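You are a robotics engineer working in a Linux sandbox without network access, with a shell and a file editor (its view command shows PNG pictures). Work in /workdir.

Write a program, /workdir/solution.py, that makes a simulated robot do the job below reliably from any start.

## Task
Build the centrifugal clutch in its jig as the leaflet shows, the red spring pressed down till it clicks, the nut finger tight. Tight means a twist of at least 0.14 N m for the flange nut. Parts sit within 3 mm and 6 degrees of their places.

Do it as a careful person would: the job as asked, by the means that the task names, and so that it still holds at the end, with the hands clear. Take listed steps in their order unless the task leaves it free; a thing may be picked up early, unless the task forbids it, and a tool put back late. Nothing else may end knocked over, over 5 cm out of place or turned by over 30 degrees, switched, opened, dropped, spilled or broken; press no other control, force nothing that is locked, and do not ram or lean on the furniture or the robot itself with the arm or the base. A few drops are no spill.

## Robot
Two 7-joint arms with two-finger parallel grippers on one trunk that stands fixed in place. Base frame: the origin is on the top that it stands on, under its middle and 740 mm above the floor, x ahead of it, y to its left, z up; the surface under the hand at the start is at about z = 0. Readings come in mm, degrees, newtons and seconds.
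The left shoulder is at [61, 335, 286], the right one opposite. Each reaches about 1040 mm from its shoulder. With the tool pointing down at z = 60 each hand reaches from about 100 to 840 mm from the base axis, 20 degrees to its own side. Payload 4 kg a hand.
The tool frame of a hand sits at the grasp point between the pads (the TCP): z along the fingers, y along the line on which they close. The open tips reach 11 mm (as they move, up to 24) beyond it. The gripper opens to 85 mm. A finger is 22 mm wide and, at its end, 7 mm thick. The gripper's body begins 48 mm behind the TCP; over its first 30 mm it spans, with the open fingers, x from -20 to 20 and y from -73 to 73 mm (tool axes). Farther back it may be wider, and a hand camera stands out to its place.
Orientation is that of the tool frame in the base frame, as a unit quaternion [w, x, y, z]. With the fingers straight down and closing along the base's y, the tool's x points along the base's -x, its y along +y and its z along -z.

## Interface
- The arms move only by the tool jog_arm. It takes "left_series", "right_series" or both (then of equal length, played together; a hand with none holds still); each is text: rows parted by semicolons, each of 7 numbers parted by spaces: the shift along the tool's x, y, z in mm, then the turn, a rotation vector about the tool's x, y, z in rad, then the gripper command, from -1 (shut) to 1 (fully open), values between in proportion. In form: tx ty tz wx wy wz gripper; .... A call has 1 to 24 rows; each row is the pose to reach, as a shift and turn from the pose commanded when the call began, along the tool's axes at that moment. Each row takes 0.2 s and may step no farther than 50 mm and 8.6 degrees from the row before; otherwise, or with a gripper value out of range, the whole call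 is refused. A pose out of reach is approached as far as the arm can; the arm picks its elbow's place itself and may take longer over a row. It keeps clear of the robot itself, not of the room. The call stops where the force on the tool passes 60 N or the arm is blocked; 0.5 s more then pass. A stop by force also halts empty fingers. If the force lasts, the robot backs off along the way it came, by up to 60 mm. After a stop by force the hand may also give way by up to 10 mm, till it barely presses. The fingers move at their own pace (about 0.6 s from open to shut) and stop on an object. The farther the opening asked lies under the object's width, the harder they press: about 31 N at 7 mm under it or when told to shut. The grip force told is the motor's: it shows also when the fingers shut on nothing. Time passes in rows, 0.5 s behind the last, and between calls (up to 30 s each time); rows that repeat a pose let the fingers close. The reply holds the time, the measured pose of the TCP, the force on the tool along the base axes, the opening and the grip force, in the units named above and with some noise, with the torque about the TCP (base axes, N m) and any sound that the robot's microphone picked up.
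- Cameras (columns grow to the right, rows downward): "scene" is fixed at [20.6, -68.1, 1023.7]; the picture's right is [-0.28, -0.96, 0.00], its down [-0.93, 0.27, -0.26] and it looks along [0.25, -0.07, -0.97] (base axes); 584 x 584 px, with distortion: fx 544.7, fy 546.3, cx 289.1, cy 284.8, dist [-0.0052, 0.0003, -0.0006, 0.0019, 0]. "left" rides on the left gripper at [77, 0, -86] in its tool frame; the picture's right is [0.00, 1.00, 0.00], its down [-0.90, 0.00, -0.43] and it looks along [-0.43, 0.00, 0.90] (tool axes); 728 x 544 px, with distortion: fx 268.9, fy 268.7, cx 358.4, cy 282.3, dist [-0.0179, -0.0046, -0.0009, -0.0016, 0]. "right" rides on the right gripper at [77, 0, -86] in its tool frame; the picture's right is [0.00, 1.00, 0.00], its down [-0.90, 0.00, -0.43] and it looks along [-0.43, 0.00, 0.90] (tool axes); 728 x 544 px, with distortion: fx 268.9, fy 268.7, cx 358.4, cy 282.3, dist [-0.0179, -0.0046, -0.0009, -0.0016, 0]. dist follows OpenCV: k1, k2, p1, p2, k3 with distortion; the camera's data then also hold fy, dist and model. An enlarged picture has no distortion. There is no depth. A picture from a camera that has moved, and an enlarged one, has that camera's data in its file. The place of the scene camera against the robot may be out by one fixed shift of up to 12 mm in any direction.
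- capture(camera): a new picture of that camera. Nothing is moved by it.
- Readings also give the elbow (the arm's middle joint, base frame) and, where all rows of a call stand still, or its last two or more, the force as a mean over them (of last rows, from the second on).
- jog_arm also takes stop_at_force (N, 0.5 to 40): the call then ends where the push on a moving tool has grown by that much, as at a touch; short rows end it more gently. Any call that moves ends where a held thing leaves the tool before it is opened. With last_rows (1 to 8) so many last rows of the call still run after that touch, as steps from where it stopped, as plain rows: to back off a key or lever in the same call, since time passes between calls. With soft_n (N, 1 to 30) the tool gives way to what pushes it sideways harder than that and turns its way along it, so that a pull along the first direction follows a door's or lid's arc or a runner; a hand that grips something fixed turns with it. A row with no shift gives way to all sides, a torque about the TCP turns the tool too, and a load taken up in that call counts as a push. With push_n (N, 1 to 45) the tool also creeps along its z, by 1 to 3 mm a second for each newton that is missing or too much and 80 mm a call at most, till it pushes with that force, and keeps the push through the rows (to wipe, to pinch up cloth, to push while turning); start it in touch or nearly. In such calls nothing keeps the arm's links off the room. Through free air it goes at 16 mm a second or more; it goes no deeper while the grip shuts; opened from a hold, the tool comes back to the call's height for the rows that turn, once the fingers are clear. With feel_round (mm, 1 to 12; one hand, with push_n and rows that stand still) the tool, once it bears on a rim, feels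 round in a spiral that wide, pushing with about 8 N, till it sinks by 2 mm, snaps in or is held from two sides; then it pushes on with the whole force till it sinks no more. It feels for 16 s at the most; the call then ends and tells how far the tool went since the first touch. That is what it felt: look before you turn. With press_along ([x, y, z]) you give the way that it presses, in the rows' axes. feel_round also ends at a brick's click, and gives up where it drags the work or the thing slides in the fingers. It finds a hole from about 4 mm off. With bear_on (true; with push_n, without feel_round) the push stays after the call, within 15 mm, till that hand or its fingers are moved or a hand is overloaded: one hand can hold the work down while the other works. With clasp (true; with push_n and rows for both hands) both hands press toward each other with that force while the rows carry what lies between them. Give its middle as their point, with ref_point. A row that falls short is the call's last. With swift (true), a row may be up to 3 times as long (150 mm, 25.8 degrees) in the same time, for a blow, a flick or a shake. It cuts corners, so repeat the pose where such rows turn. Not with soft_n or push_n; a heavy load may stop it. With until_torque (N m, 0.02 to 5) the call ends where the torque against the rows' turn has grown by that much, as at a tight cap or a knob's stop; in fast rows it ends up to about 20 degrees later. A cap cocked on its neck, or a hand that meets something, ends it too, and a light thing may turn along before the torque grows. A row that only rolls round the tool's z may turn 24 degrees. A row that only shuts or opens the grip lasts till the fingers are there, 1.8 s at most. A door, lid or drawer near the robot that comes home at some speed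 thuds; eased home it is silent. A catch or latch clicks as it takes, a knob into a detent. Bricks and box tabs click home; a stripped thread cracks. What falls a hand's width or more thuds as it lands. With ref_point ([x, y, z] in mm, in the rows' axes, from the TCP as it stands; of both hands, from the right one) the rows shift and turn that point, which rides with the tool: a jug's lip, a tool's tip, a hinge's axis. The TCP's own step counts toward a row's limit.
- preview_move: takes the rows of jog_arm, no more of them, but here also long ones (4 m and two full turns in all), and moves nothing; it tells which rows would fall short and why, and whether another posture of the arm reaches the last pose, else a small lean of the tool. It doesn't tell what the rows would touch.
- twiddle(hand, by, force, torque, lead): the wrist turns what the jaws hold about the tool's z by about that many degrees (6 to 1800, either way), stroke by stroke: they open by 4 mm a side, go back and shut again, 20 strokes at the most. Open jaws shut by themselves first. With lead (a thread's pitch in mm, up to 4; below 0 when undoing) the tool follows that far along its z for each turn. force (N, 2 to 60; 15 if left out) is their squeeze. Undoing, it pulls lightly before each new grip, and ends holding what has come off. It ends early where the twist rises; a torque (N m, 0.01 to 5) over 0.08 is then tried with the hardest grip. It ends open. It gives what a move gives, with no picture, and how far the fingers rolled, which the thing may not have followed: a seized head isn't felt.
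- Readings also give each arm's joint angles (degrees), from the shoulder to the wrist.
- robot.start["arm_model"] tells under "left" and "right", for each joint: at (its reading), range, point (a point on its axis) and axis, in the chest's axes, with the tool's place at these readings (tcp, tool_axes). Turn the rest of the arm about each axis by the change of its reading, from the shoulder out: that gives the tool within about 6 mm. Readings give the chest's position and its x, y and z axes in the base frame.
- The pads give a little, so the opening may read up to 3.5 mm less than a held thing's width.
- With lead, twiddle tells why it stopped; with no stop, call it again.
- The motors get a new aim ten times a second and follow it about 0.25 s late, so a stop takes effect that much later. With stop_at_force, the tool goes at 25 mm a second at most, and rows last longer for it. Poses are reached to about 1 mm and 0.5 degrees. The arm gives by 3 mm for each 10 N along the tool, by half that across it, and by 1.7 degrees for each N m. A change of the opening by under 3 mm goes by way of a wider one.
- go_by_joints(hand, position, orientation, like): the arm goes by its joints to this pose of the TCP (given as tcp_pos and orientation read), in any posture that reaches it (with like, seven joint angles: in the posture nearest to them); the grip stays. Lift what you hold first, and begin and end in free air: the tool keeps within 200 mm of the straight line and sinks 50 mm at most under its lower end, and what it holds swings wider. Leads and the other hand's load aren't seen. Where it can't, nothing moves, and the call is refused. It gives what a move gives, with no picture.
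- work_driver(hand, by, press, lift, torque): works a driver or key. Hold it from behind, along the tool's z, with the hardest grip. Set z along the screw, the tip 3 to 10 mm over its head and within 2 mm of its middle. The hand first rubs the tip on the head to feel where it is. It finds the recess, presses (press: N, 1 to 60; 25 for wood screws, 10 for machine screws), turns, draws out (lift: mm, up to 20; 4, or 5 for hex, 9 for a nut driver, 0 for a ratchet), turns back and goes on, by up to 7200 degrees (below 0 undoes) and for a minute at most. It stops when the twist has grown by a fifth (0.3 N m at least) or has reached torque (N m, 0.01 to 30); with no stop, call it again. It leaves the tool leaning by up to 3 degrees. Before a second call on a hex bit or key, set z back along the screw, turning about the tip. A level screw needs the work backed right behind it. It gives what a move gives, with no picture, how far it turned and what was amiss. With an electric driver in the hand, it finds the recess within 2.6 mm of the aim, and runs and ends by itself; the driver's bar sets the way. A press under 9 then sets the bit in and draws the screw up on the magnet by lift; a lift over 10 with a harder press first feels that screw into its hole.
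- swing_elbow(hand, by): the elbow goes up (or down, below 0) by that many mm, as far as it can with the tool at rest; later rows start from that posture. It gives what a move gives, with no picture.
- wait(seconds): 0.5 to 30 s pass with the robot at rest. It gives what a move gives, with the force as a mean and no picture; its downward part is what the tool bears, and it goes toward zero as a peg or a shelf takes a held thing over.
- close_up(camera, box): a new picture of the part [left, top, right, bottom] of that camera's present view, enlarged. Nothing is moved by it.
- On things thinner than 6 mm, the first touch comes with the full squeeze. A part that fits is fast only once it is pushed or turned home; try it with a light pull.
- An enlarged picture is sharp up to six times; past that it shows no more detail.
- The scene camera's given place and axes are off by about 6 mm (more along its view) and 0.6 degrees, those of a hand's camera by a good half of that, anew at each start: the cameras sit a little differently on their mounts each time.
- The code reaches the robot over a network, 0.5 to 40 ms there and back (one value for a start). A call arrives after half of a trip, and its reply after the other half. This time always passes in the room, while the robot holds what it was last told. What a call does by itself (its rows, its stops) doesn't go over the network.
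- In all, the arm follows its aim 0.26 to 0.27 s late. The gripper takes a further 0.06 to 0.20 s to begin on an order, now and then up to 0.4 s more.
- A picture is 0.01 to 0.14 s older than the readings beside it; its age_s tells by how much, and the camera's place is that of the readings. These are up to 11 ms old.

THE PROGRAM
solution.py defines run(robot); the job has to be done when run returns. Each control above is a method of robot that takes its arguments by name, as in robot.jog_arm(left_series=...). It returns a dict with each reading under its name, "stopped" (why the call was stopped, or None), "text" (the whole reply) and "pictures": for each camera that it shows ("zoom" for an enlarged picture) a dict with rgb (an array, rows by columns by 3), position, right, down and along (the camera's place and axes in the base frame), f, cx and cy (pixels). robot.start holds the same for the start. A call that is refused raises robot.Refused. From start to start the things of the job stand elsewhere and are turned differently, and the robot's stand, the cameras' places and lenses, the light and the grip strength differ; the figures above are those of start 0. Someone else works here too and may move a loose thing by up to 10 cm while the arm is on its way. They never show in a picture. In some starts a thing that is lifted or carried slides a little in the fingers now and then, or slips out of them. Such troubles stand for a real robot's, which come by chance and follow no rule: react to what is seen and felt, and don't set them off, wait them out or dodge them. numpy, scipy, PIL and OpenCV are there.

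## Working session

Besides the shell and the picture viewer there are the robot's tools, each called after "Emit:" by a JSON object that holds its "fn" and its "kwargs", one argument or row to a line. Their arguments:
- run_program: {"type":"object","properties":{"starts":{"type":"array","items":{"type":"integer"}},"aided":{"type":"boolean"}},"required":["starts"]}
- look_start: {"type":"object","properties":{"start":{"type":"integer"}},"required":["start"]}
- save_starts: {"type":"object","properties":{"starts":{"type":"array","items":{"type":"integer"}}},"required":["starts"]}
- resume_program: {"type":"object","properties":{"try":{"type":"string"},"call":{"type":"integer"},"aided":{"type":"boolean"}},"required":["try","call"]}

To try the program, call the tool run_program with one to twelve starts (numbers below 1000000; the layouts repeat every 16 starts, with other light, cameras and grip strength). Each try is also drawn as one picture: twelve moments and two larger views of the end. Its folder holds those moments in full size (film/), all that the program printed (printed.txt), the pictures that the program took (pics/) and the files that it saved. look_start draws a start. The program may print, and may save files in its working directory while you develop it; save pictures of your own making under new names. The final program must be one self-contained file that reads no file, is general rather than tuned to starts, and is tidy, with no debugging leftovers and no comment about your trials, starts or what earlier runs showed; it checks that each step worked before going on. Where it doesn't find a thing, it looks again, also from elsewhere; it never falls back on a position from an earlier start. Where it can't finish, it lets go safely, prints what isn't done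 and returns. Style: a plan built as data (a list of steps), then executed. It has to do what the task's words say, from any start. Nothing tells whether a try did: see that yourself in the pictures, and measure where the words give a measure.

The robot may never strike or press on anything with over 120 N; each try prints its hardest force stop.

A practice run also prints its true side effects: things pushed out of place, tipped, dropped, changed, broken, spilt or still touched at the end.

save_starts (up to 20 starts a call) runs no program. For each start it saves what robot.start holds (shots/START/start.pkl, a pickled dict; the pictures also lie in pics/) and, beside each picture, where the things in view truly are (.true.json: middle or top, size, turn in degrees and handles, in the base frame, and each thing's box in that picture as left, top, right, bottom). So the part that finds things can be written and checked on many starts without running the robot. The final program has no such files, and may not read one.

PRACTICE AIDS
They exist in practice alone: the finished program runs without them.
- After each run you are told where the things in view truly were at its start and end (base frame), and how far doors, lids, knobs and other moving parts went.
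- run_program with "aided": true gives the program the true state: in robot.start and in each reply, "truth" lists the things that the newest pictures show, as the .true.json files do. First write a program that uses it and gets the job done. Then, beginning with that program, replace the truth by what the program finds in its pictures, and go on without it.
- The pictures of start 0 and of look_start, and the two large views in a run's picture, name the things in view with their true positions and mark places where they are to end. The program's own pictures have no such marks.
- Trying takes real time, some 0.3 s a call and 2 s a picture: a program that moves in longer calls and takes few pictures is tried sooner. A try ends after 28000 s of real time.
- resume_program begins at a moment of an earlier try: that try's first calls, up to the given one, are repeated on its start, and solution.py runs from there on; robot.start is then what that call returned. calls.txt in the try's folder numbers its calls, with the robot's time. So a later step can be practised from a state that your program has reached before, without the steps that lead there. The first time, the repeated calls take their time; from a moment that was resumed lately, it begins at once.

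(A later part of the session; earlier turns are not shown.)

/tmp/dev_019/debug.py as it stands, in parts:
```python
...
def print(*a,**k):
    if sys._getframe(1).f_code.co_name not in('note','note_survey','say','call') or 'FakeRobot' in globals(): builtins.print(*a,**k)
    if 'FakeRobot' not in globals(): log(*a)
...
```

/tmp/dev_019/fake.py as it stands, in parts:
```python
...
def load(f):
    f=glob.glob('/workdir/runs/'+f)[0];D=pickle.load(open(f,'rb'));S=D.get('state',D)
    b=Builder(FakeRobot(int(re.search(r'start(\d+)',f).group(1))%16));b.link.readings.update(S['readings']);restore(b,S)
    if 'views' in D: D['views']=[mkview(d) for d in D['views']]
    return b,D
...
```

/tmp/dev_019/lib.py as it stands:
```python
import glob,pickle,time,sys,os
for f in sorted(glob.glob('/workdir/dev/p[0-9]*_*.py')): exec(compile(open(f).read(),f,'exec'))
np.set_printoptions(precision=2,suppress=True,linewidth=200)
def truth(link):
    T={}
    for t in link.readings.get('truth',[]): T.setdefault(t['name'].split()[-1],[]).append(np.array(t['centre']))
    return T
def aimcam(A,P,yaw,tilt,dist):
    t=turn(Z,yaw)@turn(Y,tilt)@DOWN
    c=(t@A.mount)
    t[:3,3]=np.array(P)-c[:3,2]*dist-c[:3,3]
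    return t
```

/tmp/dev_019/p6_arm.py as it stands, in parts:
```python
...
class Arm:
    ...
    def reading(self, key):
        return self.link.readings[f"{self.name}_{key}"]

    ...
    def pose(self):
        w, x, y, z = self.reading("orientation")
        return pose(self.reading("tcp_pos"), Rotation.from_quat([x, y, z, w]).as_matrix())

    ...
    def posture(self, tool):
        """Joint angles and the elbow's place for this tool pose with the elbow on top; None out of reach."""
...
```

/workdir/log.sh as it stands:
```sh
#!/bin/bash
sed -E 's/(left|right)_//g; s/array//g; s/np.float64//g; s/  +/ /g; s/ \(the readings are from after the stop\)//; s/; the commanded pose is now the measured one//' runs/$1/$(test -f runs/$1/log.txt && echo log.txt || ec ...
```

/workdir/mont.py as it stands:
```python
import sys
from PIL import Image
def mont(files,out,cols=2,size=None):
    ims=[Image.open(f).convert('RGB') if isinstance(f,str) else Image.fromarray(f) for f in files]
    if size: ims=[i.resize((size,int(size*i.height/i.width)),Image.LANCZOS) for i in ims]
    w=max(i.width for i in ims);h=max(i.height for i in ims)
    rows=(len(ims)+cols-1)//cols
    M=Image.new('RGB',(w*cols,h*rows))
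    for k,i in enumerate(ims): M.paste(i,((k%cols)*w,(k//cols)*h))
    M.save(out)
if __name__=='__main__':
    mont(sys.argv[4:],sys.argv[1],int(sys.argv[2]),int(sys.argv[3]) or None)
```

Emit:
{"fn": "run_program", "kwargs": {
  "starts": [45,34,40,50,56,60,54,58]
}}

```text
start 45: the program ran to its end; ended at 1024 s after 467 calls; force stops 0; side effects: none; picture: runs/022_start45/film.png
truly, at the start (base frame, mm): clutch shoe middle [167.0, 12.0, 17.0], turned -167.0 degrees; clutch shoe middle [243.0, 163.0, 22.0], turned 23.0 degrees; clutch shoe middle [452.0, 13.0, 22.0], turned -78.0 degrees; three-cornered shoe cover middle [277.0, 270.0, 24.0], turned -90.0 degrees; drum spacer middle [407.0, 106.0, 18.0], turned -10.0 degrees; bronze bush middle [438.0, -162.0, 23.0], turned 65.0 degrees; sprocket drum middle [211.0, -276.0, 32.0], turned -96.0 degrees; drum washer middle [260.0, -180.0, 24.0], turned -90.0 degrees; red garter spring middle [375.0, 270.0, 26.0], turned -90.0 degrees; flange nut middle [152.0, -62.0, 6.0], turned 175.0 degrees; clutch leaflet middle [606.0, 94.0, 133.0], turned -89.0 degrees; clutch back plate middle [320.0, 50.0, 63.0], turned -90.0 degrees; clutch board middle [330.0, 50.0, 14.0], turned -90.0 degrees
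truly, at the end (base frame, mm): clutch shoe middle [300.0, 56.0, 61.0], turned 121.0 degrees; clutch shoe middle [335.0, 65.0, 61.0], turned 0.0 degrees; clutch shoe middle [324.0, 30.0, 61.0], turned -119.0 degrees; three-cornered shoe cover middle [327.0, 50.0, 70.0], turned -90.0 degrees; drum spacer middle [320.0, 50.0, 76.0], turned -23.0 degrees; bronze bush middle [320.0, 50.0, 89.0], turned 65.0 degrees; sprocket drum middle [320.0, 50.0, 75.0], turned -89.0 degrees; drum washer middle [319.0, 50.0, 99.0], turned -84.0 degrees; red garter spring middle [320.0, 50.0, 66.0], turned -159.0 degrees; flange nut middle [320.0, 50.0, 106.0], turned -107.0 degrees; fuel filter packet middle [200.0, -675.0, 10.0], turned -85.0 degrees
Done: first shoe.
Done: second shoe.
third shoe: the shoe is no longer where it was.
Done: third shoe.
Done: red spring.
Done: cover.
Done: spacer.
Done: bush.
Done: drum.
Done: washer.
Done: flange nut.

start 34: the program ran to its end; ended at 1265 s after 566 calls; force stops 0; side effects: none; picture: runs/022_start34/film.png
truly, at the start (base frame, mm): clutch shoe middle [241.0, 306.0, 22.0], turned -75.0 degrees; clutch shoe middle [117.0, 136.0, 15.0], turned 141.0 degrees; clutch shoe middle [234.0, 100.0, 22.0], turned 126.0 degrees; three-cornered shoe cover middle [227.0, 220.0, 24.0], turned -90.0 degrees; drum spacer middle [339.0, -220.0, 18.0], turned 177.0 degrees; bronze bush middle [136.0, 82.0, 23.0], turned 139.0 degrees; sprocket drum middle [101.0, -158.0, 30.0], turned 35.0 degrees; drum washer middle [210.0, -230.0, 24.0], turned -90.0 degrees; red garter spring middle [325.0, 220.0, 26.0], turned -90.0 degrees; flange nut middle [454.0, -108.0, 9.0], turned -33.0 degrees; clutch leaflet middle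 [560.0, 0.0, 133.0], turned -90.0 degrees; clutch back plate middle [270.0, 0.0, 63.0], turned -90.0 degrees; clutch board middle [280.0, 0.0, 14.0], turned -90.0 degrees
truly, at the end (base frame, mm): clutch shoe middle [250.0, 6.0, 61.0], turned 119.0 degrees; clutch shoe middle [286.0, 14.0, 61.0], turned 0.0 degrees; clutch shoe middle [275.0, -21.0, 61.0], turned -120.0 degrees; three-cornered shoe cover middle [278.0, 0.0, 70.0], turned -90.0 degrees; drum spacer middle [270.0, 0.0, 76.0], turned 164.0 degrees; bronze bush middle [271.0, 0.0, 89.0], turned 121.0 degrees; sprocket drum middle [271.0, 0.0, 75.0], turned 29.0 degrees; drum washer middle [270.0, 0.0, 99.0], turned -84.0 degrees; red garter spring middle [270.0, 0.0, 66.0], turned -89.0 degrees; flange nut middle [270.0, 0.0, 106.0], turned -77.0 degrees
first shoe: the shoe is no longer where it was.
Done: first shoe.
Done: second shoe.
Done: third shoe.
Done: red spring.
Done: cover.
Done: spacer.
Done: bush.
Done: drum.
Done: washer.
Done: flange nut.

start 40: the program ran to its end; ended at 1614 s after 743 calls; force stops 0; side effects: none; picture: runs/022_start40/film.png
truly, at the start (base frame, mm): clutch shoe middle [102.0, 4.0, 8.0], turned 33.0 degrees; clutch shoe middle [149.0, -130.0, 22.0], turned -14.0 degrees; clutch shoe middle [155.0, 139.0, 22.0], turned -10.0 degrees; three-cornered shoe cover middle [227.0, 170.0, 24.0], turned -90.0 degrees; drum spacer middle [110.0, -218.0, 4.0], turned -105.0 degrees; bronze bush middle [196.0, -328.0, 23.0], turned -75.0 degrees; sprocket drum middle [394.0, -148.0, 36.0], turned 76.0 degrees; drum washer middle [210.0, -280.0, 24.0], turned -90.0 degrees; red garter spring middle [325.0, 170.0, 26.0], turned -90.0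 degrees; flange nut middle [202.0, -400.0, 6.0], turned -53.0 degrees; clutch leaflet middle [563.0, -73.0, 133.0], turned -91.0 degrees; clutch back plate middle [270.0, -50.0, 63.0], turned -90.0 degrees; clutch board middle [280.0, -50.0, 14.0], turned -90.0 degrees
truly, at the end (base frame, mm): clutch shoe middle [273.0, -71.0, 61.0], turned -120.0 degrees; clutch shoe middle [250.0, -43.0, 61.0], turned 119.0 degrees; clutch shoe middle [286.0, -36.0, 61.0], turned -1.0 degrees; three-cornered shoe cover middle [266.0, -43.0, 70.0], turned -151.0 degrees; drum spacer middle [270.0, -50.0, 76.0], turned 159.0 degrees; bronze bush middle [270.0, -50.0, 89.0], turned -80.0 degrees; sprocket drum middle [270.0, -50.0, 75.0], turned 96.0 degrees; drum washer middle [270.0, -50.0, 99.0], turned -84.0 degrees; red garter spring middle [270.0, -50.0, 66.0], turned -130.0 degrees; flange nut middle [270.0, -50.0, 106.0], turned -179.0 degrees
Done: first shoe.
Done: second shoe.
Done: third shoe.
red spring: it isn't home yet.
Done: red spring.
cover: the cover is not in the fingers.
cover: the cover doesn't slide on.
cover: the cover is not in the fingers.
Done: cover.
Done: spacer.
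Done: bush.
Done: drum.
Done: washer.
flange nut: the nut is no longer where it was.
Done: flange nut.

start 50: the program ran to its end; ended at 1736 s after 783 calls; force stops 0; side effects: none; picture: runs/022_start50/film.png
truly, at the start (base frame, mm): clutch shoe middle [241.0, 306.0, 22.0], turned -75.0 degrees; clutch shoe middle [117.0, 136.0, 15.0], turned 141.0 degrees; clutch shoe middle [234.0, 100.0, 22.0], turned 126.0 degrees; three-cornered shoe cover middle [227.0, 220.0, 24.0], turned -90.0 degrees; drum spacer middle [339.0, -220.0, 18.0], turned 177.0 degrees; bronze bush middle [136.0, 82.0, 23.0], turned 139.0 degrees; sprocket drum middle [101.0, -158.0, 30.0], turned 35.0 degrees; drum washer middle [210.0, -230.0, 24.0], turned -90.0 degrees; red garter spring middle [325.0, 220.0, 26.0], turned -90.0 degrees; flange nut middle [454.0, -108.0, 9.0], turned -33.0 degrees; clutch leaflet middle [560.0, 0.0, 133.0], turned -90.0 degrees; clutch back plate middle [270.0, 0.0, 63.0], turned -90.0 degrees; clutch board middle [280.0, 0.0, 14.0], turned -90.0 degrees
truly, at the end (base frame, mm): clutch shoe middle [274.0, -21.0, 61.0], turned -121.0 degrees; clutch shoe middle [250.0, 7.0, 61.0], turned 119.0 degrees; clutch shoe middle [286.0, 13.0, 61.0], turned 0.0 degrees; three-cornered shoe cover middle [278.0, -1.0, 70.0], turned -91.0 degrees; drum spacer middle [270.0, 0.0, 76.0], turned 161.0 degrees; sprocket drum middle [270.0, 0.0, 75.0], turned -47.0 degrees; drum washer middle [270.0, 0.0, 99.0], turned -85.0 degrees; red garter spring middle [270.0, 0.0, 66.0], turned -136.0 degrees; flange nut middle [270.0, 0.0, 106.0], turned -27.0 degrees
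truly, parts that move: service kit box left lid wing turns from 90 (shut) to 0 (open) degrees: 0 at the start, 0 to 0 on the way, 0 at the end
Done: first shoe.
second shoe: the left arm was stopped on its way: stopped in row 17 (left hand): the held thing left the tool; the commanded pose is now the measured one.
second shoe: the right arm was stopped on its way: stopped in row 12 (right hand): the held thing left the tool; the commanded pose is now the measured one.
Done: second shoe.
Done: third shoe.
red spring: the left arm was stopped: stopped in row 2 (left hand): the held thing left the tool; the commanded pose is now the measured one.
red spring: it isn't home yet.
Done: red spring.
Done: cover.
Done: spacer.
Done: bush.
drum: the left arm was stopped on its way: stopped in row 9 (left hand): the held thing left the tool; the commanded pose is now the measured one.
Done: drum.
Done: washer.
Done: flange nut.

start 56: the program ran to its end; ended at 1320 s after 702 calls; force stops 0; side effects: none; picture: runs/022_start56/film.png
truly, at the start (base frame, mm): clutch shoe middle [102.0, 4.0, 8.0], turned 33.0 degrees; clutch shoe middle [149.0, -130.0, 22.0], turned -14.0 degrees; clutch shoe middle [155.0, 139.0, 22.0], turned -10.0 degrees; three-cornered shoe cover middle [227.0, 170.0, 24.0], turned -90.0 degrees; drum spacer middle [110.0, -218.0, 4.0], turned -105.0 degrees; bronze bush middle [196.0, -328.0, 23.0], turned -75.0 degrees; sprocket drum middle [394.0, -148.0, 36.0], turned 76.0 degrees; drum washer middle [210.0, -280.0, 24.0], turned -90.0 degrees; red garter spring middle [325.0, 170.0, 26.0], turned -90.0 degrees; flange nut middle [202.0, -400.0, 6.0], turned -53.0 degrees; clutch leaflet middle [563.0, -73.0, 133.0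], turned -91.0 degrees; clutch back plate middle [270.0, -50.0, 63.0], turned -90.0 degrees; clutch board middle [280.0, -50.0, 14.0], turned -90.0 degrees
truly, at the end (base frame, mm): clutch shoe middle [275.0, -71.0, 61.0], turned -119.0 degrees; clutch shoe middle [250.0, -44.0, 61.0], turned 121.0 degrees; clutch shoe middle [286.0, -36.0, 61.0], turned 1.0 degrees; three-cornered shoe cover middle [278.0, -50.0, 70.0], turned -90.0 degrees; bronze bush middle [270.0, -50.0, 89.0], turned -73.0 degrees; sprocket drum middle [271.0, -51.0, 75.0], turned -164.0 degrees; drum washer middle [270.0, -51.0, 99.0], turned -83.0 degrees; red garter spring middle [270.0, -50.0, 66.0], turned -130.0 degrees; flange nut middle [270.0, -50.0, 106.0], turned 164.0 degrees
Done: first shoe.
Done: second shoe.
Done: third shoe.
Done: red spring.
Done: cover.
Done: spacer.
Done: bush.
drum: there is no clear way for the drum.
drum: there is no clear way for the drum.
Done: drum.
Done: washer.
Done: flange nut.

start 60: the program ran to its end; ended at 1246 s after 598 calls; force stops 0; side effects: none; picture: runs/022_start60/film.png
truly, at the start (base frame, mm): clutch shoe middle [163.0, -130.0, 15.0], turned 83.0 degrees; clutch shoe middle [404.0, -183.0, 22.0], turned 54.0 degrees; clutch shoe middle [460.0, 28.0, 22.0], turned -78.0 degrees; three-cornered shoe cover middle [277.0, 70.0, 24.0], turned -90.0 degrees; drum spacer middle [152.0, -316.0, 4.0], turned 8.0 degrees; bronze bush middle [170.0, -216.0, 9.0], turned -178.0 degrees; sprocket drum middle [445.0, -375.0, 36.0], turned 95.0 degrees; drum washer middle [260.0, -380.0, 24.0], turned -90.0 degrees; red garter spring middle [375.0, 70.0, 26.0], turned -90.0 degrees; flange nut middle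 [371.0, -424.0, 20.0], turned 125.0 degrees; clutch leaflet middle [609.0, -175.0, 133.0], turned -88.0 degrees; clutch back plate middle [320.0, -150.0, 63.0], turned -90.0 degrees; clutch board middle [330.0, -150.0, 14.0], turned -90.0 degrees
truly, at the end (base frame, mm): clutch shoe middle [324.0, -171.0, 61.0], turned -121.0 degrees; clutch shoe middle [336.0, -136.0, 61.0], turned 0.0 degrees; clutch shoe middle [300.0, -144.0, 61.0], turned 121.0 degrees; three-cornered shoe cover middle [327.0, -150.0, 70.0], turned -90.0 degrees; sprocket drum middle [320.0, -151.0, 75.0], turned 105.0 degrees; drum washer middle [320.0, -150.0, 99.0], turned -49.0 degrees; red garter spring middle [320.0, -150.0, 66.0], turned -169.0 degrees; flange nut middle [320.0, -150.0, 106.0], turned 149.0 degrees; clutch back plate middle [320.0, -150.0, 63.0], turned -90.0 degrees
Done: first shoe.
Done: second shoe.
Done: third shoe.
Done: red spring.
Done: cover.
Done: spacer.
bush: the fingers met something beside the bush.
bush: the fingers met something beside the bush.
Done: bush.
Done: drum.
Done: washer.
flange nut: the nut is no longer where it was.
Done: flange nut.

start 54: the program ran to its end; ended at 1074 s after 549 calls; force stops 0; side effects: none; picture: runs/022_start54/film.png
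truly, at the start (base frame, mm): clutch shoe middle [447.0, 202.0, 22.0], turned 135.0 degrees; clutch shoe middle [453.0, -95.0, 22.0], turned -32.0 degrees; clutch shoe middle [273.0, -169.0, 22.0], turned 24.0 degrees; three-cornered shoe cover middle [277.0, 170.0, 24.0], turned -90.0 degrees; drum spacer middle [474.0, 89.0, 18.0], turned 106.0 degrees; bronze bush middle [407.0, -3.0, 23.0], turned 176.0 degrees; sprocket drum middle [151.0, -206.0, 30.0], turned -174.0 degrees; drum washer middle [260.0, -280.0, 24.0], turned -90.0 degrees; red garter spring middle [375.0, 170.0, 26.0], turned -90.0 degrees; flange nut middle [228.0, -114.0, 20.0], turned -87.0 degrees; clutch leaflet middle [609.0, -64.0, 133.0], turned -88.0 degrees; clutch back plate middle [320.0, -50.0, 63.0], turned -90.0 degrees; clutch board middle [330.0, -50.0, 14.0], turned -90.0 degrees
truly, at the end (base frame, mm): clutch shoe middle [335.0, -35.0, 61.0], turned 1.0 degrees; clutch shoe middle [325.0, -71.0, 61.0], turned -119.0 degrees; clutch shoe middle [300.0, -44.0, 61.0], turned 122.0 degrees; three-cornered shoe cover middle [328.0, -50.0, 70.0], turned -89.0 degrees; drum spacer middle [320.0, -50.0, 76.0], turned 111.0 degrees; bronze bush middle [320.0, -50.0, 89.0], turned 173.0 degrees; sprocket drum middle [320.0, -49.0, 75.0], turned 31.0 degrees; drum washer middle [321.0, -50.0, 99.0], turned -81.0 degrees; red garter spring middle [320.0, -50.0, 66.0], turned -161.0 degrees; flange nut middle [320.0, -50.0, 106.0], turned -47.0 degrees
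Done: first shoe.
Done: second shoe.
Done: third shoe.
Done: red spring.
cover: it isn't home yet.
Done: cover.
Done: spacer.
Done: bush.
Done: drum.
Done: washer.
Done: flange nut.

start 58: the program ran to its end; ended at 942 s after 466 calls; force stops 0; side effects: none; picture: runs/022_start58/film.png
truly, at the start (base frame, mm): clutch shoe middle [354.0, 153.0, 22.0], turned 58.0 degrees; clutch shoe middle [582.0, 175.0, 22.0], turned -93.0 degrees; clutch shoe middle [490.0, 129.0, 22.0], turned 115.0 degrees; three-cornered shoe cover middle [230.0, -23.0, 24.0], turned 0.0 degrees; drum spacer middle [427.0, -152.0, 4.0], turned 79.0 degrees; bronze bush middle [748.0, -82.0, 23.0], turned -51.0 degrees; sprocket drum middle [593.0, 52.0, 36.0], turned -128.0 degrees; drum washer middle [680.0, -40.0, 24.0], turned 0.0 degrees; red garter spring middle [230.0, 75.0, 26.0], turned 0.0 degrees; flange nut middle [767.0, 64.0, 20.0], turned -45.0 degrees; clutch leaflet middle [450.0, 310.0, 133.0], turned 0.0 degrees; clutch back plate middle [450.0, 20.0, 63.0], turned 0.0 degrees; clutch board middle [450.0, 30.0, 14.0], turned 0.0 degrees
truly, at the end (base frame, mm): clutch shoe middle [443.0, 0.0, 61.0], turned -151.0 degrees; clutch shoe middle [471.0, 24.0, 61.0], turned -32.0 degrees; clutch shoe middle [437.0, 36.0, 61.0], turned 89.0 degrees; three-cornered shoe cover middle [456.0, 16.0, 70.0], turned -122.0 degrees; drum spacer middle [449.0, 20.0, 76.0], turned 72.0 degrees; bronze bush middle [450.0, 20.0, 89.0], turned 45.0 degrees; sprocket drum middle [451.0, 20.0, 75.0], turned -137.0 degrees; drum washer middle [450.0, 20.0, 99.0], turned -10.0 degrees; red garter spring middle [450.0, 20.0, 66.0], turned 8.0 degrees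; flange nut middle [450.0, 20.0, 106.0], turned 47.0 degrees; clutch leaflet middle [450.0, 310.0, 133.0], turned 0.0 degrees; clutch back plate middle [450.0, 20.0, 63.0], turned -1.0 degrees
Done: first shoe.
Done: second shoe.
Done: third shoe.
Done: red spring.
Done: cover.
Done: spacer.
Done: bush.
Done: drum.
Done: washer.
Done: flange nut.
```

```bash
cd /workdir; for d in runs/022_*; do echo -n "$d: "; grep -E '^ +(INJECT|tap|down)|== red' $d/log.txt | sed '/== red/,$d' | awk '/INJECT/{printf " | %s", "I"} /tap/{n=split($0,a,"]"); split(a[2],b," "); printf " t%.0f", b[1]} /down/{printf " d%.0f",$3}'; echo; done; ./log.sh 022_start40 170 | sed -n '/== red/,/== spacer/p' | grep -v survey
```

```text
runs/022_start34:  | I t22 t18 d-1 | I t23 t18 d5 | I t18 d5
runs/022_start40:  | I t21 t21 t18 d-1 | I t22 t23 t23 t23 t23 t17 d4 | I t22 t18 d5
runs/022_start45:  | I t21 t17 d-0 | I t17 d5 | I t18 d5
runs/022_start50:  | I t22 t17 d-0 | I t23 t18 d5 | I t22 t22 t18 d5
runs/022_start54:  | I t18 d-0 | I t22 t22 t22 t22 t22 t23 t18 d5 | I t22 t22 t22 t21 t23 t23 t22 t22 t17 d4
runs/022_start56:  | I t18 d-0 | I t21 t23 t21 t18 d5 | I t23 t23 t22 t23 t17 d6
runs/022_start58:  | I t23 t22 t23 t17 d-0 | I t17 d6 | I t23 t18 d6
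runs/022_start60:  | I t18 d-1 | I t22 t21 t22 t22 t21 t22 t18 d6 | I t21 t22 t23 t17 d5
== red spring c229
 17 c238 t1372 inspect spring {'spring': 0.64} at [325. 170. 25.5] tilt 0.7
 18 c241 t1378 before spring left jig=True open=60.4 (95.30758608092232, ([ 0., -0., 0.])) 0.78 at [325.1 170.4 25.3] tilt 0.2
 descent False -1.01 False [-0.4, 0.6, -0.1] [ 0.06 -0.16 1.01] c243
 closed 45.5 46.4 21.9 [0.5, -0.5, 2.0] c244
 in hand [0.68 0.69] across 0.2 tipped 0.6 spin 0.0 slid False [-0.23 -0.11 0.01] [-0.55 -0.1 0.49] 45.5 c249
 19 c249 t1402 held spring at [268.4 -50.3 127.3] tilt 0.1
 down True -0.41 [ 0.87 0.69 -0.01 -0.06 0.11 0.21] c260
 press 10 [266.6 -55. 84.7] c261
 press 22 [266.7 -55. 84.7] c262
 press 36 [266.8 -55.1 84.6] c263
 seen 0 0.62 [ 0.13 -0.42 1.03] 0.8 0.0 c271
 20 c271 t1478 seated spring 0.6205343813807357 at [269.8 -50.9 66.8] tilt 0.8
red spring: it isn't home yet.
 !! heard: snap c278
 seen 0 0.58 [ 0.11 0.23 -0.38] 1.0 0.2 c285
 21 c285 t1506 seated spring 0.5790002737006291 at [269.8 -50.2 65.4] tilt 1.0
Done: red spring.
== cover c285
 22 c291 t1522 inspect cover {'cover': 0.66} at [216.6 175.9 24.7] tilt 0.8
 23 c297 t1538 before cover right jig=True open=69 (-89.88246063465692, ([ 0., -0., 0.])) 0.71 at [216.4 176.1 24.6] tilt 0.3
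 descent False -0.21 False [-0.1, 0.3, 0.3] [1.78 0.02 0.21] c299
 closed 53.9 55 20.9 [-0.2, -0.6, -0.3] c300
 !! jog_arm stopped in row 1 (right hand): the held thing left the tool c302
cover: the cover is not in the fingers.
 25 c316 t1595 inspect cover {'cover': 0.73} at [227.6 168.8 24.6] tilt 0.8
 26 c323 t1611 before cover right jig=True open=69 (-149.7214527143813, ([ 0., -0., 0.])) 0.70 at [227.7 168.9 24.5] tilt 0.5
 descent False -0.77 False [0.0, 0.3, 0.3] [ 0.38 -0.63 0.77] c328
 closed 53.8 55 21.0 [0.4, 1.3, 0.7] c329
 in hand [0.07 0.76] across 5.5 tipped 2.4 spin 0.7 slid True [-0.76 0.11 -0.01] [-3.68 0.04 -4.2 ] 53.8 c334
 27 c334 t1637 held cover at [272.4 -52.1 128.3] tilt 2.4
 jig [ 0.16 -0.22 -0. 0. -0. 0.13] 0.61 c335
 down True 7.45 [ 0.27 0.21 -0.01 0.07 -0.01 0.19] c339
 round 7.23 c340
 !! jog_arm stopped in row 2 (right hand): it sank and bears again, or is held from two sides c341
 round 7.68 c341
 in hand [0.75 0.75] across 0.1 tipped 0.3 spin -0.1 slid False [0.04 0.02 0.01] [-0.06 0.06 0.17] 53.8 c346
 28 c346 t1745 held cover at [276.6 -51.7 125.6] tilt 0.4
 jig [ 0.48 -0.15 -0. 0. -0. 0.16] 0.63 c347
 down True 7.4 [ 0.8 -0.12 0.01 -0.17 0.16 -0.09] c351
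 round 7.01 c352
 !! jog_arm stopped in row 2 (right hand): it sank and bears again, or is held from two sides c353
 round 7.7 c353
 in hand [0.73 0.73] across 0.1 tipped 0.4 spin -0.1 slid False [0.01 0.01 0. ] [-0.17 0.06 0.27] 53.8 c358
 29 c358 t1847 held cover at [276.9 -50. 124.6] tilt 0.2
 jig [-0.66 0.2 0. 0. -0. 0.02] 0.61 c359
 down True 7.34 [ 0.38 -0.24 -0.05 0.15 -0.03 -0. ] c362
 round 7.09 c363
 round 7.74 c364
cover: the cover doesn't slide on.
 30 c377 t2066 onjig cover 0.55 at None tilt None
 32 c386 t2123 inspect cover {'cover': 0.64} at [329.8 -29.7 20.3] tilt 14.8
 33 c389 t2137 before cover right jig=False open=69 (-175.47549597444402, ([6.42, 3.71, 0. ])) 0.65 at [330.3 -29.6 20.4] tilt 15.6
 descent False -1.4 False [-0.3, 0.4, 0.6] [0.25 0.19 1.4 ] c391
 closed 54.1 55 21.7 [0.1, -1.3, 5.4] c392
 !! jog_arm stopped in row 4 (right hand): the held thing left the tool c394
cover: the cover is not in the fingers.
 34 c402 t2202 onjig cover 0.6250070754192207 at [329.6 -37.4 16.1] tilt 0.9
 35 c405 t2228 before cover right jig=False open=69 (161.03513437675323, ([-0.83, -0.3 , 0. ])) 0.70 at [329.7 -37.6 15.9] tilt 0.6
 descent True -3.5 True [-0.5, -0.5, -0.2] [-0.02 -0.25 3.5 ] c407
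 closed 54.1 55 8.6 [0.6, -1.9, 2.9] c409
 in hand [0.74 0.75] across 0.1 tipped 0.2 spin -0.1 slid False [-0.07 0.06 0.05] [-0.39 0.01 0.44] 54.1 c414
 36 c414 t2257 held cover at [ 281.3 -170.5 38.3] tilt 0.4
 37 c428 t2323 onjig cover 0.55 at None tilt None
 38 c434 t2356 inspect cover {'cover': 0.74} at [ 285.5 -160.5 15.2] tilt 0.3
 39 c437 t2363 before cover right jig=True open=69 (-119.75175580178183, ([ 0., -0., 0.])) 0.72 at [ 285.4 -160.4 15.3] tilt 0.1
 descent True -2.89 True [0.5, 0.5, 0.9] [-0.24 0.19 2.89] c440
 closed 54.2 55 8.9 [0.7, -0.2, 3.9] c442
 in hand [0.7 0.7] across 0.6 tipped 0.3 spin 0.3 slid False [ 0.62 -0.05 0.04] [ 0.4 -0.09 0.39] 54.2 c447
 40 c447 t2386 held cover at [264.9 -43.7 125.9] tilt 0.2
 jig [ 0.37 0.25 -0. 0. -0. 0.04] 0.51 c448
 down True -0.44 [ 0.71 0.94 0.04 0.19 0.02 -0.28] c451
 seen 0 0.64 [0.88 0.87 0.68] 0.3 0.3 c459
 41 c459 t2420 seated cover 0.641985496714175 at [267.4 -43.5 71.1] tilt 0.3
Done: cover.
== spacer c459
```

```bash
cd /workdir && ./log.sh 022_start50 170 | sed -n '/== red/,/== cover/p' | grep -v survey; ./log.sh 022_start56 170 | sed -n '/== drum/,/== washer/p' | grep -v survey;  ./log.sh 022_start60 170 | sed -n '/== bush/,/== drum/p' | grep -v survey; ./log.sh 022_start54 170 | sed -n '/== cover/,/== spacer/p' | grep -v survey
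```

```text
== red spring c332
 29 c339 t2324 inspect spring {'spring': 0.62} at [324.7 220. 25.8] tilt 0.6
 30 c342 t2329 before spring left jig=True open=60.4 (-138.45529856917972, ([ 0., -0., 0.])) 0.72 at [324.8 219.8 25.5] tilt 0.0
 descent False -0.89 False [-0.1, -0.4, 0.1] [0. 0.77 0.89] c345
 closed 46.0 46.4 19.6 [0.2, -1.3, 1.7] c346
 in hand [0.68 0.69] across 0.3 tipped 0.5 spin 0.0 slid False [0.27 0.05 0.02] [-0.11 0.04 0.57] 46.0 c351
 31 c351 t2352 held spring at [269.9 0.8 128. ] tilt 0.2
 !! jog_arm stopped in row 2 (left hand): the held thing left the tool c355
red spring: the left arm was stopped: stopped in row 2 (left hand): the held thing left the tool.
 seen 0 0.58 [0.57 1.16 2.79] 5.4 -0.1 c363
 32 c363 t2373 seated spring 0.5775357300297896 at [270.4 1.3 68.6] tilt 5.4
red spring: it isn't home yet.
 !! heard: snap c370
 press 10 [273.5 -0.3 91.1] c370
 seen 0 0.6 [ 0.1 -0.66 -0.24] 1.0 0.1 c377
 33 c377 t2400 seated spring 0.6006434577023092 at [270. -0.5 65.6] tilt 1.0
Done: red spring.
== cover c377
== drum c389
 33 c398 t1779 inspect drum {'drum': 0.64} at [ 394.1 -148.1 35.6] tilt 0.1
 34 c402 t1804 before drum right jig=True open=52.5 (-103.92444673499662, ([ 0., -0., 0.])) 0.64 at [ 394. -148.2 35.8] tilt 0.1
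 descent False -0.26 False [-0.4, 0.1, 0.7] [1.12 0.89 0.26] c407
 closed 39.9 38.5 38.9 [-0.3, 0.5, 0.5] c408
 !! right hand would fall short: row 9, 10 (row 9: joint 1 at its end (1 is at the shoulder); short by 6.0 mm and 0.0 degrees; another posture of the arm reaches the last
 !! right hand would fall short: row 10, 11 (row 10: joint 1 at its end (1 is at the shoulder); short by 8.0 mm and 0.0 degrees; another posture of the arm reaches the la
 !! right hand would fall short: row 12 (row 12: joint 1 at its end (1 is at the shoulder); short by 70.0 mm and 0.0 degrees; another posture of the arm reaches the last 
 !! right hand would fall short: row 10, 11 (row 10: joint 1 at its end (1 is at the shoulder); short by 10.0 mm and 0.0 degrees; another posture of the arm reaches the l
drum: there is no clear way for the drum.
 in hand [0.56 0.56] across 0.3 tipped 0.4 spin -0.1 slid False [ 0.29 -0.04 0.06] [ 0.24 -0.05 0.19] 39.9 c420
 35 c420 t1844 held drum at [ 281.6 -170.4 60.4] tilt 0.2
 !! right hand would fall short: row 4, 5 (row 4: joint 1 at its end (1 is at the shoulder); short by 11.0 mm and 5.0 degrees; another posture of the arm reaches the last
 !! right hand would fall short: row 4, 5, 6 (row 4: joint 1 at its end (1 is at the shoulder); short by 11.0 mm and 4.0 degrees; another posture of the arm reaches the l
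 !! right hand would fall short: row 6, 7 (row 6: joint 1 at its end (1 is at the shoulder); short by 9.0 mm and 4.0 degrees; another posture of the arm reaches the last 
 !! right hand would fall short: row 4, 5, 6, 7 (row 4: joint 1 at its end (1 is at the shoulder); short by 4.0 mm and 1.0 degrees; another posture of the arm reaches the
 !! right hand would fall short: row 5, 6, 7 (row 5: joint 1, 7 at its end (1 is at the shoulder); short by 6.0 mm and 4.0 degrees; another posture of the arm reaches the
 !! right hand would fall short: row 5, 6, 7, 8 (row 5: joint 1 at its end (1 is at the shoulder); short by 5.0 mm and 3.0 degrees; another posture of the arm reaches the
 !! right hand would fall short: row 7, 8, 9 (row 7: joint 1, 7 at its end (1 is at the shoulder); short by 6.0 mm and 2.0 degrees; another posture of the arm reaches the
 !! right hand would fall short: row 6, 7, 8, 9 (row 6: joint 1 at its end (1 is at the shoulder); short by 14.0 mm and 4.0 degrees; another posture of the arm reaches th
 !! right hand would fall short: row 4, 5 (row 4: joint 1 at its end (1 is at the shoulder); short by 8.0 mm and 5.0 degrees; another posture of the arm reaches the last 
 !! right hand would fall short: row 4, 5, 6 (row 4: joint 1 at its end (1 is at the shoulder); short by 5.0 mm and 3.0 degrees; another posture of the arm reaches the la
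 !! right hand would fall short: row 6, 7 (row 6: joint 1 at its end (1 is at the shoulder); short by 5.0 mm and 3.0 degrees; another posture of the arm reaches the last 
 !! right hand would fall short: row 6, 7 (row 6: joint 1 at its end (1 is at the shoulder); short by 11.0 mm and 1.0 degrees; another posture of the arm reaches the last
 !! right hand would fall short: row 7, 8, 9 (row 7: joint 1, 7 at its end (1 is at the shoulder); short by 10.0 mm and 6.0 degrees; another posture of the arm reaches th
 !! right hand would fall short: row 7, 8, 9, 10 (row 7: joint 1, 7 at its end (1 is at the shoulder); short by 8.0 mm and 5.0 degrees; another posture of the arm reaches
 !! right hand would fall short: row 9, 10, 11 (row 9: joint 1, 7 at its end (1 is at the shoulder); short by 8.0 mm and 5.0 degrees; another posture of the arm reaches t
 !! right hand would fall short: row 7, 8, 9, 10, 11 (row 7: joint 1, 7 at its end (1 is at the shoulder); short by 4.0 mm and 2.0 degrees; another posture of the arm rea
 36 c452 t1912 inspect drum {'drum': 0.62} at [ 281.1 -168.7 35.8] tilt 0.4
 37 c456 t1935 before drum right jig=True open=52.5 (-149.83140793384447, ([ 0., -0., 0.])) 0.61 at [ 281. -168.5 35.5] tilt 0.2
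 descent False -0.3 False [-0.7, -0.2, -0.1] [ 0.21 -1.05 0.3 ] c461
 closed 38.4 38.5 37.5 [0.2, 0.0, 1.7] c462
 !! right hand would fall short: row 7, 8 (row 7: joint 1 at its end (1 is at the shoulder); short by 6.0 mm and 0.0 degrees; another posture of the arm reaches the last 
 !! right hand would fall short: row 9, 10 (row 9: joint 1 at its end (1 is at the shoulder); short by 19.0 mm and 0.0 degrees; another posture of the arm reaches the las
 !! right hand would fall short: row 10, 11 (row 10: joint 1 at its end (1 is at the shoulder); short by 6.0 mm and 0.0 degrees; another posture of the arm reaches the la
 !! right hand would fall short: row 8, 9 (row 8: joint 1 at its end (1 is at the shoulder); short by 12.0 mm and 1.0 degrees; another posture of the arm reaches the last
drum: there is no clear way for the drum.
 in hand [0.59 0.6 ] across 0.0 tipped 0.3 spin 0.3 slid False [ 0.03 0.02 -0.04] [ 0.1 -0. -0.16] 38.4 c474
 38 c474 t1974 held drum at [ 278.9 -170.7 60.7] tilt 0.3
 !! right hand would fall short: row 3, 4, 5 (row 3: joint 1, 7 at its end (1 is at the shoulder); short by 8.0 mm and 4.0 degrees; another posture of the arm reaches the
 !! right hand would fall short: row 3, 4, 5, 6 (row 3: joint 1, 7 at its end (1 is at the shoulder); short by 6.0 mm and 2.0 degrees; another posture of the arm reaches 
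 !! right hand would fall short: row 5, 6, 7 (row 5: joint 1, 7 at its end (1 is at the shoulder); short by 3.0 mm and 2.0 degrees; another posture of the arm reaches the
 !! right hand would fall short: row 4, 5, 6, 7 (row 4: joint 1, 7 at its end (1 is at the shoulder); short by 15.0 mm and 4.0 degrees; another posture of the arm reaches
 !! right hand would fall short: row 3, 4, 5 (row 3: joint 1, 7 at its end (1 is at the shoulder); short by 6.0 mm and 4.0 degrees; another posture of the arm reaches the
 !! right hand would fall short: row 3, 4, 5, 6 (row 3: joint 1, 7 at its end (1 is at the shoulder); short by 4.0 mm and 2.0 degrees; another posture of the arm reaches 
 !! right hand would fall short: row 6, 7 (row 6: joint 1, 7 at its end (1 is at the shoulder); short by 12.0 mm and 7.0 degrees; another posture of the arm reaches the l
 !! right hand would fall short: row 4, 5, 6, 7 (row 4: joint 1, 7 at its end (1 is at the shoulder); short by 8.0 mm and 3.0 degrees; another posture of the arm reaches 
 !! right hand would fall short: row 4, 5 (row 4: joint 1, 7 at its end (1 is at the shoulder); short by 12.0 mm and 11.0 degrees; another posture of the arm reaches the 
 !! right hand would fall short: row 4, 5, 6 (row 4: joint 1, 7 at its end (1 is at the shoulder); short by 9.0 mm and 8.0 degrees; another posture of the arm reaches the
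 !! right hand would fall short: row 6, 7 (row 6: joint 1, 7 at its end (1 is at the shoulder); short by 9.0 mm and 8.0 degrees; another posture of the arm reaches the la
 !! right hand would fall short: row 5, 6, 7 (row 5: joint 1 at its end (1 is at the shoulder); short by 21.0 mm and 11.0 degrees; another posture of the arm reaches the 
 !! right hand would fall short: row 4, 5 (row 4: joint 1, 7 at its end (1 is at the shoulder); short by 8.0 mm and 11.0 degrees; another posture of the arm reaches the l
 !! right hand would fall short: row 4, 5, 6 (row 4: joint 1 at its end (1 is at the shoulder); short by 5.0 mm and 6.0 degrees; another posture of the arm reaches the la
 !! right hand would fall short: row 6, 7 (row 6: joint 1 at its end (1 is at the shoulder); short by 6.0 mm and 7.0 degrees; another posture of the arm reaches the last 
 !! right hand would fall short: row 6, 7 (row 6: joint 1 at its end (1 is at the shoulder); short by 13.0 mm and 0.0 degrees; another posture of the arm reaches the last
 39 c503 t2069 inspect drum {'drum': 0.61} at [ 281.5 -171. 35.7] tilt 0.3
 40 c506 t2093 before drum right jig=True open=52.5 (-178.86045533579286, ([ 0., -0., 0.])) 0.61 at [ 281.4 -171.1 35.5] tilt 0.2
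 descent False -0.94 False [-0.8, 0.9, 0.0] [-0.78 -0.14 0.94] c512
 closed 38.4 38.5 37.5 [0.9, -0.3, 2.1] c513
 !! right hand would fall short: row 9 (row 9: joint 1 at its end (1 is at the shoulder); short by 72.0 mm and 0.0 degrees; another posture of the arm reaches the last po
 !! right hand would fall short: row 9, 10 (row 9: joint 1 at its end (1 is at the shoulder); short by 13.0 mm and 0.0 degrees; another posture of the arm reaches the las
 in hand [0.61 0.62] across 0.2 tipped 0.2 spin -0.1 slid False [-0.31 -0.01 0.1 ] [-0.43 -0.01 0.35] 38.4 c521
 41 c521 t2124 held drum at [270.3 -51. 145.8] tilt 0.1
 down True -0.67 [ 0.43 0.22 -0. 0.09 0.01 -0.27] c530
 seen 0 0.62 [ 0.34 -0.24 -1.21] 0.4 0.6 c538
 42 c538 t2166 seated drum 0.6215159272086619 at [270. -51.3 74.5] tilt 0.4
Done: drum.
== washer c538
== bush c379
 32 c385 t1701 inspect bush {'bush': 0.76} at [ 170.2 -215.8 8.8] tilt 0.3
 33 c389 t1730 before bush right jig=False open=26 (166.09104141075323, ([ 7.21, 29.12, 0. ])) 0.73 at [ 169.9 -216. 8.7] tilt 0.1
 descent True 12.73 False [0.0, 0.0, 1.4] [ -0.77 0.44 -12.73] c391
bush: the fingers met something beside the bush.
 35 c403 t1771 inspect bush {'bush': 0.75} at [ 170.3 -215.8 9. ] tilt 0.0
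 36 c409 t1808 before bush left jig=False open=31 (4.354753814331778, ([ 0., -0., 0.])) 0.81 at [ 170.3 -216. 8.9] tilt 0.3
 descent True 9.17 False [0.7, 0.7, 0.2] [ 0.2 0.17 -9.17] c415
bush: the fingers met something beside the bush.
 38 c426 t1860 inspect bush {'bush': 0.77} at [ 170.1 -215.6 8.7] tilt 0.2
 39 c430 t1890 before bush left jig=False open=22 (-16.719263833342843, ([ 0., -0., 0.])) 0.82 at [ 170.5 -216.1 8.6] tilt 0.3
 descent False -0.3 False [0.6, 1.2, 0.3] [0.51 0.4 0.3 ] c434
 closed 17.0 17 32.3 [-0.6, -0.3, 0.3] c435
 in hand [0.7 0.8] across 0.1 tipped 0.7 spin -0.4 slid False [ 0.12 -0.11 0.04] [-1.97 -0.14 2.17] 17.0 c442
 40 c442 t1926 held bush at [329.2 -30.7 48.3] tilt 0.4
 41 c456 t1955 inspect bush {'bush': 0.71} at [328.9 -29.4 23.2] tilt 0.3
 42 c459 t1965 before bush left jig=True open=31 (125.41568472494986, ([ 0., -0., 0.])) 0.78 at [328.9 -29.2 23. ] tilt 0.2
 descent False 0.26 False [1.3, 0.3, 0.1] [-0.23 -0.31 -0.26] c465
 closed 16.8 17 30.0 [-0.8, 0.6, -0.2] c466
 in hand [0.69 0.76] across 0.1 tipped 0.7 spin -0.1 slid False [0.09 0. 0.03] [-1.54 -0.1 1.85] 16.8 c471
 43 c471 t1990 held bush at [ 321.1 -151.1 133.7] tilt 0.2
 down True 0.12 [-0.29 0.21 0. -0.26 0.38 -0.07] c474
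 seen 0 0.77 [-0.45 0.07 0.22] 0.4 -0.5 c484
 44 c484 t2028 seated bush 0.7712603957391727 at [ 319.5 -149.9 88.7] tilt 0.4
Done: bush.
== drum c484
== cover c309
 22 c315 t1550 inspect cover {'cover': 0.68} at [277.1 170.1 24.5] tilt 0.3
 23 c318 t1557 before cover left jig=True open=69 (90.00058265711492, ([ 0., -0., 0.])) 0.72 at [277.2 170.2 24.5] tilt 0.1
 descent False -0.99 False [0.6, -0.2, 0.5] [-0.78 -1.44 0.99] c324
 closed 53.8 55 36.7 [0.3, 0.3, -0.3] c325
 in hand [0.68 0.73] across 0.3 tipped 1.3 spin 0.6 slid False [-0.33 -0.19 -0.01] [-0.4 -0.22 0.11] 53.8 c330
 24 c330 t1584 held cover at [325.1 -47.1 123.3] tilt 0.3
 jig [ 0.06 0.3 0. -0. 0. -0.36] 0.63 c331
 down True 4.12 [ 0.82 0.2 0. -0.19 0.3 -0.38] c337
 seen 0 0.66 [ 0.37 -0.73 0.9 ] 3.4 -0.7 c345
 25 c345 t1618 seated cover 0.6593021315872923 at [327.8 -50.5 71.3] tilt 3.4
cover: it isn't home yet.
 seen 0 0.65 [-0.12 -0.66 0.97] 2.2 -0.4 c357
 26 c357 t1648 seated cover 0.6503711053785048 at [327.3 -50.5 71.4] tilt 2.2
Done: cover.
== spacer c357
```

```bash
cd /workdir && cat > /tmp/d.py <<'E'
exec(open('/workdir/dev/fake.py').read())
for f in sorted(glob.glob('runs/022_start56/n0[234]*pkl'))[5:26]:
    b,D=load(f[5:]);a=b.arms[1]
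    p=a.posture(a.pose)
    print(f[17:],np.array(a.reading('joint angles')),np.array(a.reading('elbow')),p[0].round(),p[1].round(),a.pose[:3,3].round())
print(a.ranges.T,a.shoulder)
E
python3 /tmp/d.py; grep -m3 'fall short' runs/022_start56/log.txt; grep -c 'fall short' runs/02[2]*/log.txt runs/019*/log.txt;  grep -c swing runs/022_*/calls.txt
```

```text
n025_inspect_spacer.pkl [ 76.8   8.6  34.4 140.4 -11.3  46.8  -6.8] [  84.1 -265.3  702.4] [ 47.   8.   0. 139.  -6.  46. -15.] [ 101. -286.  702.] [ 150. -199.  136.]
n026_before_spacer.pkl [ 52.8 -10.5  68.1 102.2   9.8  81.7  78.5] [  24.6 -392.5  700.2] [-26.  -2.   0. 101.  -0.  81.  91.] [  49. -325.  706.] [ 330. -459.  348.]
n027_held_spacer.pkl [ 52.8 -10.5  68.1 102.2   9.7  81.7  78.5] [  26.4 -392.7  700.1] [-26.  -2.   0. 101.  -0.  81.  91.] [  49. -325.  706.] [ 330. -459.  348.]
n028_seated_spacer.pkl [ 52.7 -10.5  68.1 102.2   9.7  81.7  78.5] [  25.3 -391.4  702.2] [-26.  -2.   0. 101.  -0.  81.  91.] [  49. -325.  706.] [ 330. -459.  348.]
n029_inspect_bush.pkl [127.    9.4 102.  143.8   3.3  45.8  54.1] [  26.9 -262.7  700.6] [ 37.   1.   0. 142.  13.  48.  34.] [  66. -325.  707.] [ 204. -284.  154.]
n030_before_bush.pkl [113.5   3.1 145.  101.5  -1.5  80.8  96.8] [  63.2 -298.5  707.2] [-25.  -1.   0. 100.   0.  81.  90.] [  52. -326.  706.] [ 332. -459.  347.]
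n031_held_bush.pkl [113.5   3.1 145.  101.5  -1.5  80.8  96.8] [  63.2 -298.5  707.2] [-25.  -1.   0. 100.   0.  81.  90.] [  52. -326.  706.] [ 332. -459.  347.]
n032_seated_bush.pkl [113.4   3.1 145.  101.5  -1.5  80.8  96.8] [  63.2 -298.5  707.2] [-25.  -1.   0. 100.   0.  81.  90.] [  52. -326.  706.] [ 332. -459.  347.]
n033_inspect_drum.pkl [175.4 -31.5 134.3 110.3  30.1  54.2  12.1] [ 276.5 -329.7  645.2] [ 30.  25.   0. 109.   3.  49.  36.] [ 213. -240.  667.] [ 400. -145.  140.]
n034_before_drum.pkl [174.6 -33.5 136.4 117.2  34.3  42.7  16.5] [ 290.5 -335.9  636. ] [ 29.  27.   0. 116.   0.  37.  47.] [ 227. -238.  661.] [ 393. -148.  101.]
n035_held_drum.pkl [ 173.9  -25.2  132.2  136.5   37.    31.2 -116.2] [ 235.3 -333.9  668.7] [ 35.  19.   0. 135.  -0.  26. -80.] [ 170. -252.  685.] [ 282. -171.   93.]
n036_inspect_drum.pkl [168.9 -21.  125.5 128.4  23.8  45.8 -23.4] [ 205.2 -344.6  682.6] [ 36.  14.   0. 127.   0.  43.   0.] [ 143. -270.  694.] [ 286. -168.  140.]
n037_before_drum.pkl [173.2 -23.4 130.8 135.5  32.9  33.4 -38.2] [ 220.2 -335.7  673.8] [ 36.  17.   0. 134.  -0.  29.  -6.] [ 160. -257.  688.] [ 281. -168.  103.]
n038_held_drum.pkl [ 175.3  -24.8  133.2  136.5   36.1   31.4 -160.9] [ 233.7 -328.2  669.7] [  36.   19.    0.  135.    0.   27. -126.] [ 169. -251.  684.] [ 279. -171.   93.]
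n039_inspect_drum.pkl [175.  -16.  140.4 129.7  11.7  41.6 -47.1] [ 173.3 -323.7  692.6] [ 32.  13.   0. 129.  -3.  41. -34.] [ 142. -278.  695.] [ 285. -174.  139.]
n040_before_drum.pkl [175.4 -22.1 135.4 135.4  29.3  32.  -62.4] [ 216.3 -327.4  678.3] [ 35.  17.   0. 134.  -1.  29. -34.] [ 161. -259.  688.] [ 283. -171.  103.]
n041_held_drum.pkl [ 79.1  16.4  32.8 116.3 -11.5  50.4 -40.1] [  89.9 -212.4  689. ] [ 53.  15.   0. 115.  -0.  49. -53.] [ 126. -242.  692.] [270. -51. 177.]
n042_seated_drum.pkl [ 76.4  18.   34.6 115.2 -16.4  53.2 -39.8] [  96.4 -200.4  683.7] [ 49.  16.   0. 114.  -4.  51. -54.] [ 138. -240.  689.] [273. -55. 175.]
n043_inspect_washer.pkl [ 50.5  -1.   26.1 142.8   3.3  41.5  30.6] [  62.5 -335.3  708.9] [ 25.  -0.   0. 142.   3.  42.  31.] [  59. -331.  707.] [ 222. -266.  150.]
n044_before_washer.pkl [ 38.   -6.   58.1 102.4   5.2  80.7  84.4] [  36.  -359.9  705.9] [-25.  -2.   0. 101.   0.  81.  90.] [  49. -325.  706.] [ 331. -457.  346.]
n045_held_washer.pkl [ 37.9  -6.   58.1 102.4   5.3  80.7  84.4] [  36.  -359.9  705.9] [-25.  -2.   0. 101.   0.  81.  90.] [  49. -325.  706.] [ 331. -457.  346.]
[[-175. -126. -175.    2. -175. -117. -175.]
 [ 175.  126.  175.  145.  175.  117.  175.]] [  60.  -330.   285.8]
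   !! left hand would fall short: row 18, 19 (row 18: the arm would meet the robot's body; short by 30.0 mm and 0.0 degrees; no clear posture reaches the last pose from here; it does with the tool turned by c317
   !! left hand would fall short: row 18, 19 (row 18: the arm would meet the robot's body; short by 61.0 mm and 0.0 degrees; no clear posture reaches the last pose from here; it does with the tool turned by c318
   !! left hand would fall short: row 17, 18, 19 (row 17: the arm would meet the robot's body; short by 48.0 mm and 0.0 degrees; no clear posture reaches the last pose from here; it does with the tool turne c319
runs/022_start34/log.txt:0
runs/022_start40/log.txt:4
runs/022_start45/log.txt:0
runs/022_start50/log.txt:0
runs/022_start54/log.txt:0
runs/022_start56/log.txt:46
runs/022_start58/log.txt:0
runs/022_start60/log.txt:1
runs/019_start31/log.txt:0
runs/019_start32/log.txt:0
runs/019_start33/log.txt:0
runs/019_start34/log.txt:0
runs/019_start35/log.txt:0
runs/019_start36/log.txt:0
runs/019_start37/log.txt:0
runs/019_start39/log.txt:0
runs/019_start40/log.txt:0
runs/019_start43/log.txt:0
runs/019_start46/log.txt:0
runs/022_start34/calls.txt:8
runs/022_start40/calls.txt:14
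runs/022_start45/calls.txt:11
runs/022_start50/calls.txt:11
runs/022_start54/calls.txt:8
runs/022_start56/calls.txt:26
runs/022_start58/calls.txt:6
runs/022_start60/calls.txt:8
```

```bash
cd /workdir && cat > /tmp/d.py <<'E'
import glob,pickle,numpy as np
for d in sorted(glob.glob('runs/022*')+glob.glob('runs/019*')):
    J=[]
    for f in sorted(glob.glob(d+'/n*pkl')):
        R=pickle.load(open(f,'rb'))['state']['readings'];J.append([R['left_joint angles'],R['right_joint angles']])
    if J:
        J=np.array(J);print(d,len(J),np.abs(J[:,:,2]).max(0),(np.abs(J[:,:,2])>70).sum(0),np.abs(J[:,:,0]).max(0),np.abs(J[:,:,4]).max(0),J[:,:,5].min(0))
E
python3 /tmp/d.py
```

```text
runs/019_start31 50 [40.2 71.6] [0 2] [80.8 85.9] [67.2 25.4] [29.8 20.8]
runs/019_start32 53 [55.6 49.4] [0 0] [106.6  86.7] [40.9 40. ] [27.3 22.2]
runs/019_start33 51 [54.9 41.6] [0 0] [101.8  79.2] [38.7 26.7] [20.4 19.9]
runs/019_start34 88 [96.4 52.1] [1 0] [112.3  79. ] [54.9 43. ] [-34.7  22.8]
runs/019_start35 44 [27.  33.4] [0 0] [72.7 71.9] [20.8 24.2] [40.2 28.2]
runs/019_start36 44 [26.2 33.1] [0 0] [54.4 63.9] [17.4 72.9] [27.9 29.1]
runs/019_start37 44 [71.2 52.6] [16  0] [97.6 78.5] [42.5 27.8] [23.4 21.8]
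runs/019_start39 44 [55.1 52.1] [0 0] [91.1 67.6] [34.1 27.6] [26.4 29.2]
runs/019_start40 120 [48.8 48.1] [0 0] [108.   99.6] [96.6 47.5] [23.1 10.4]
runs/019_start43 42 [37.7 64.2] [0 0] [84. 84.] [16.8 24.4] [21.3 25.8]
runs/019_start46 49 [47.5 59.8] [0 0] [87.8 99. ] [31.2 34.7] [32.  26.8]
runs/022_start34 59 [48.4 35.1] [0 0] [84.8 93.3] [46.3 46.7] [22.4 12.3]
runs/022_start40 71 [95.  67.6] [4 0] [108.3  98.9] [38.6 44. ] [-10.4  19.7]
runs/022_start45 50 [50.6 70.4] [0 2] [98.8 77.9] [55.2 39.1] [29.9 29.5]
runs/022_start50 77 [71.  43.4] [2 0] [104.1  91.2] [32.5 45.3] [22.9 -4. ]
runs/022_start54 49 [31.3 43.8] [0 0] [93.1 72.5] [35.  33.3] [21.8 25.4]
runs/022_start56 57 [117.5 145. ] [ 4 12] [ 98.7 175.4] [173.3  43.5] [-81.3  21.5]
runs/022_start58 44 [34.5 33.3] [0 0] [61.4 76.9] [25.  33.4] [26.3 36.1]
runs/022_start60 59 [34.5 68.9] [0 0] [85.8 76.6] [34.5 32.8] [28.7 23.6]
```

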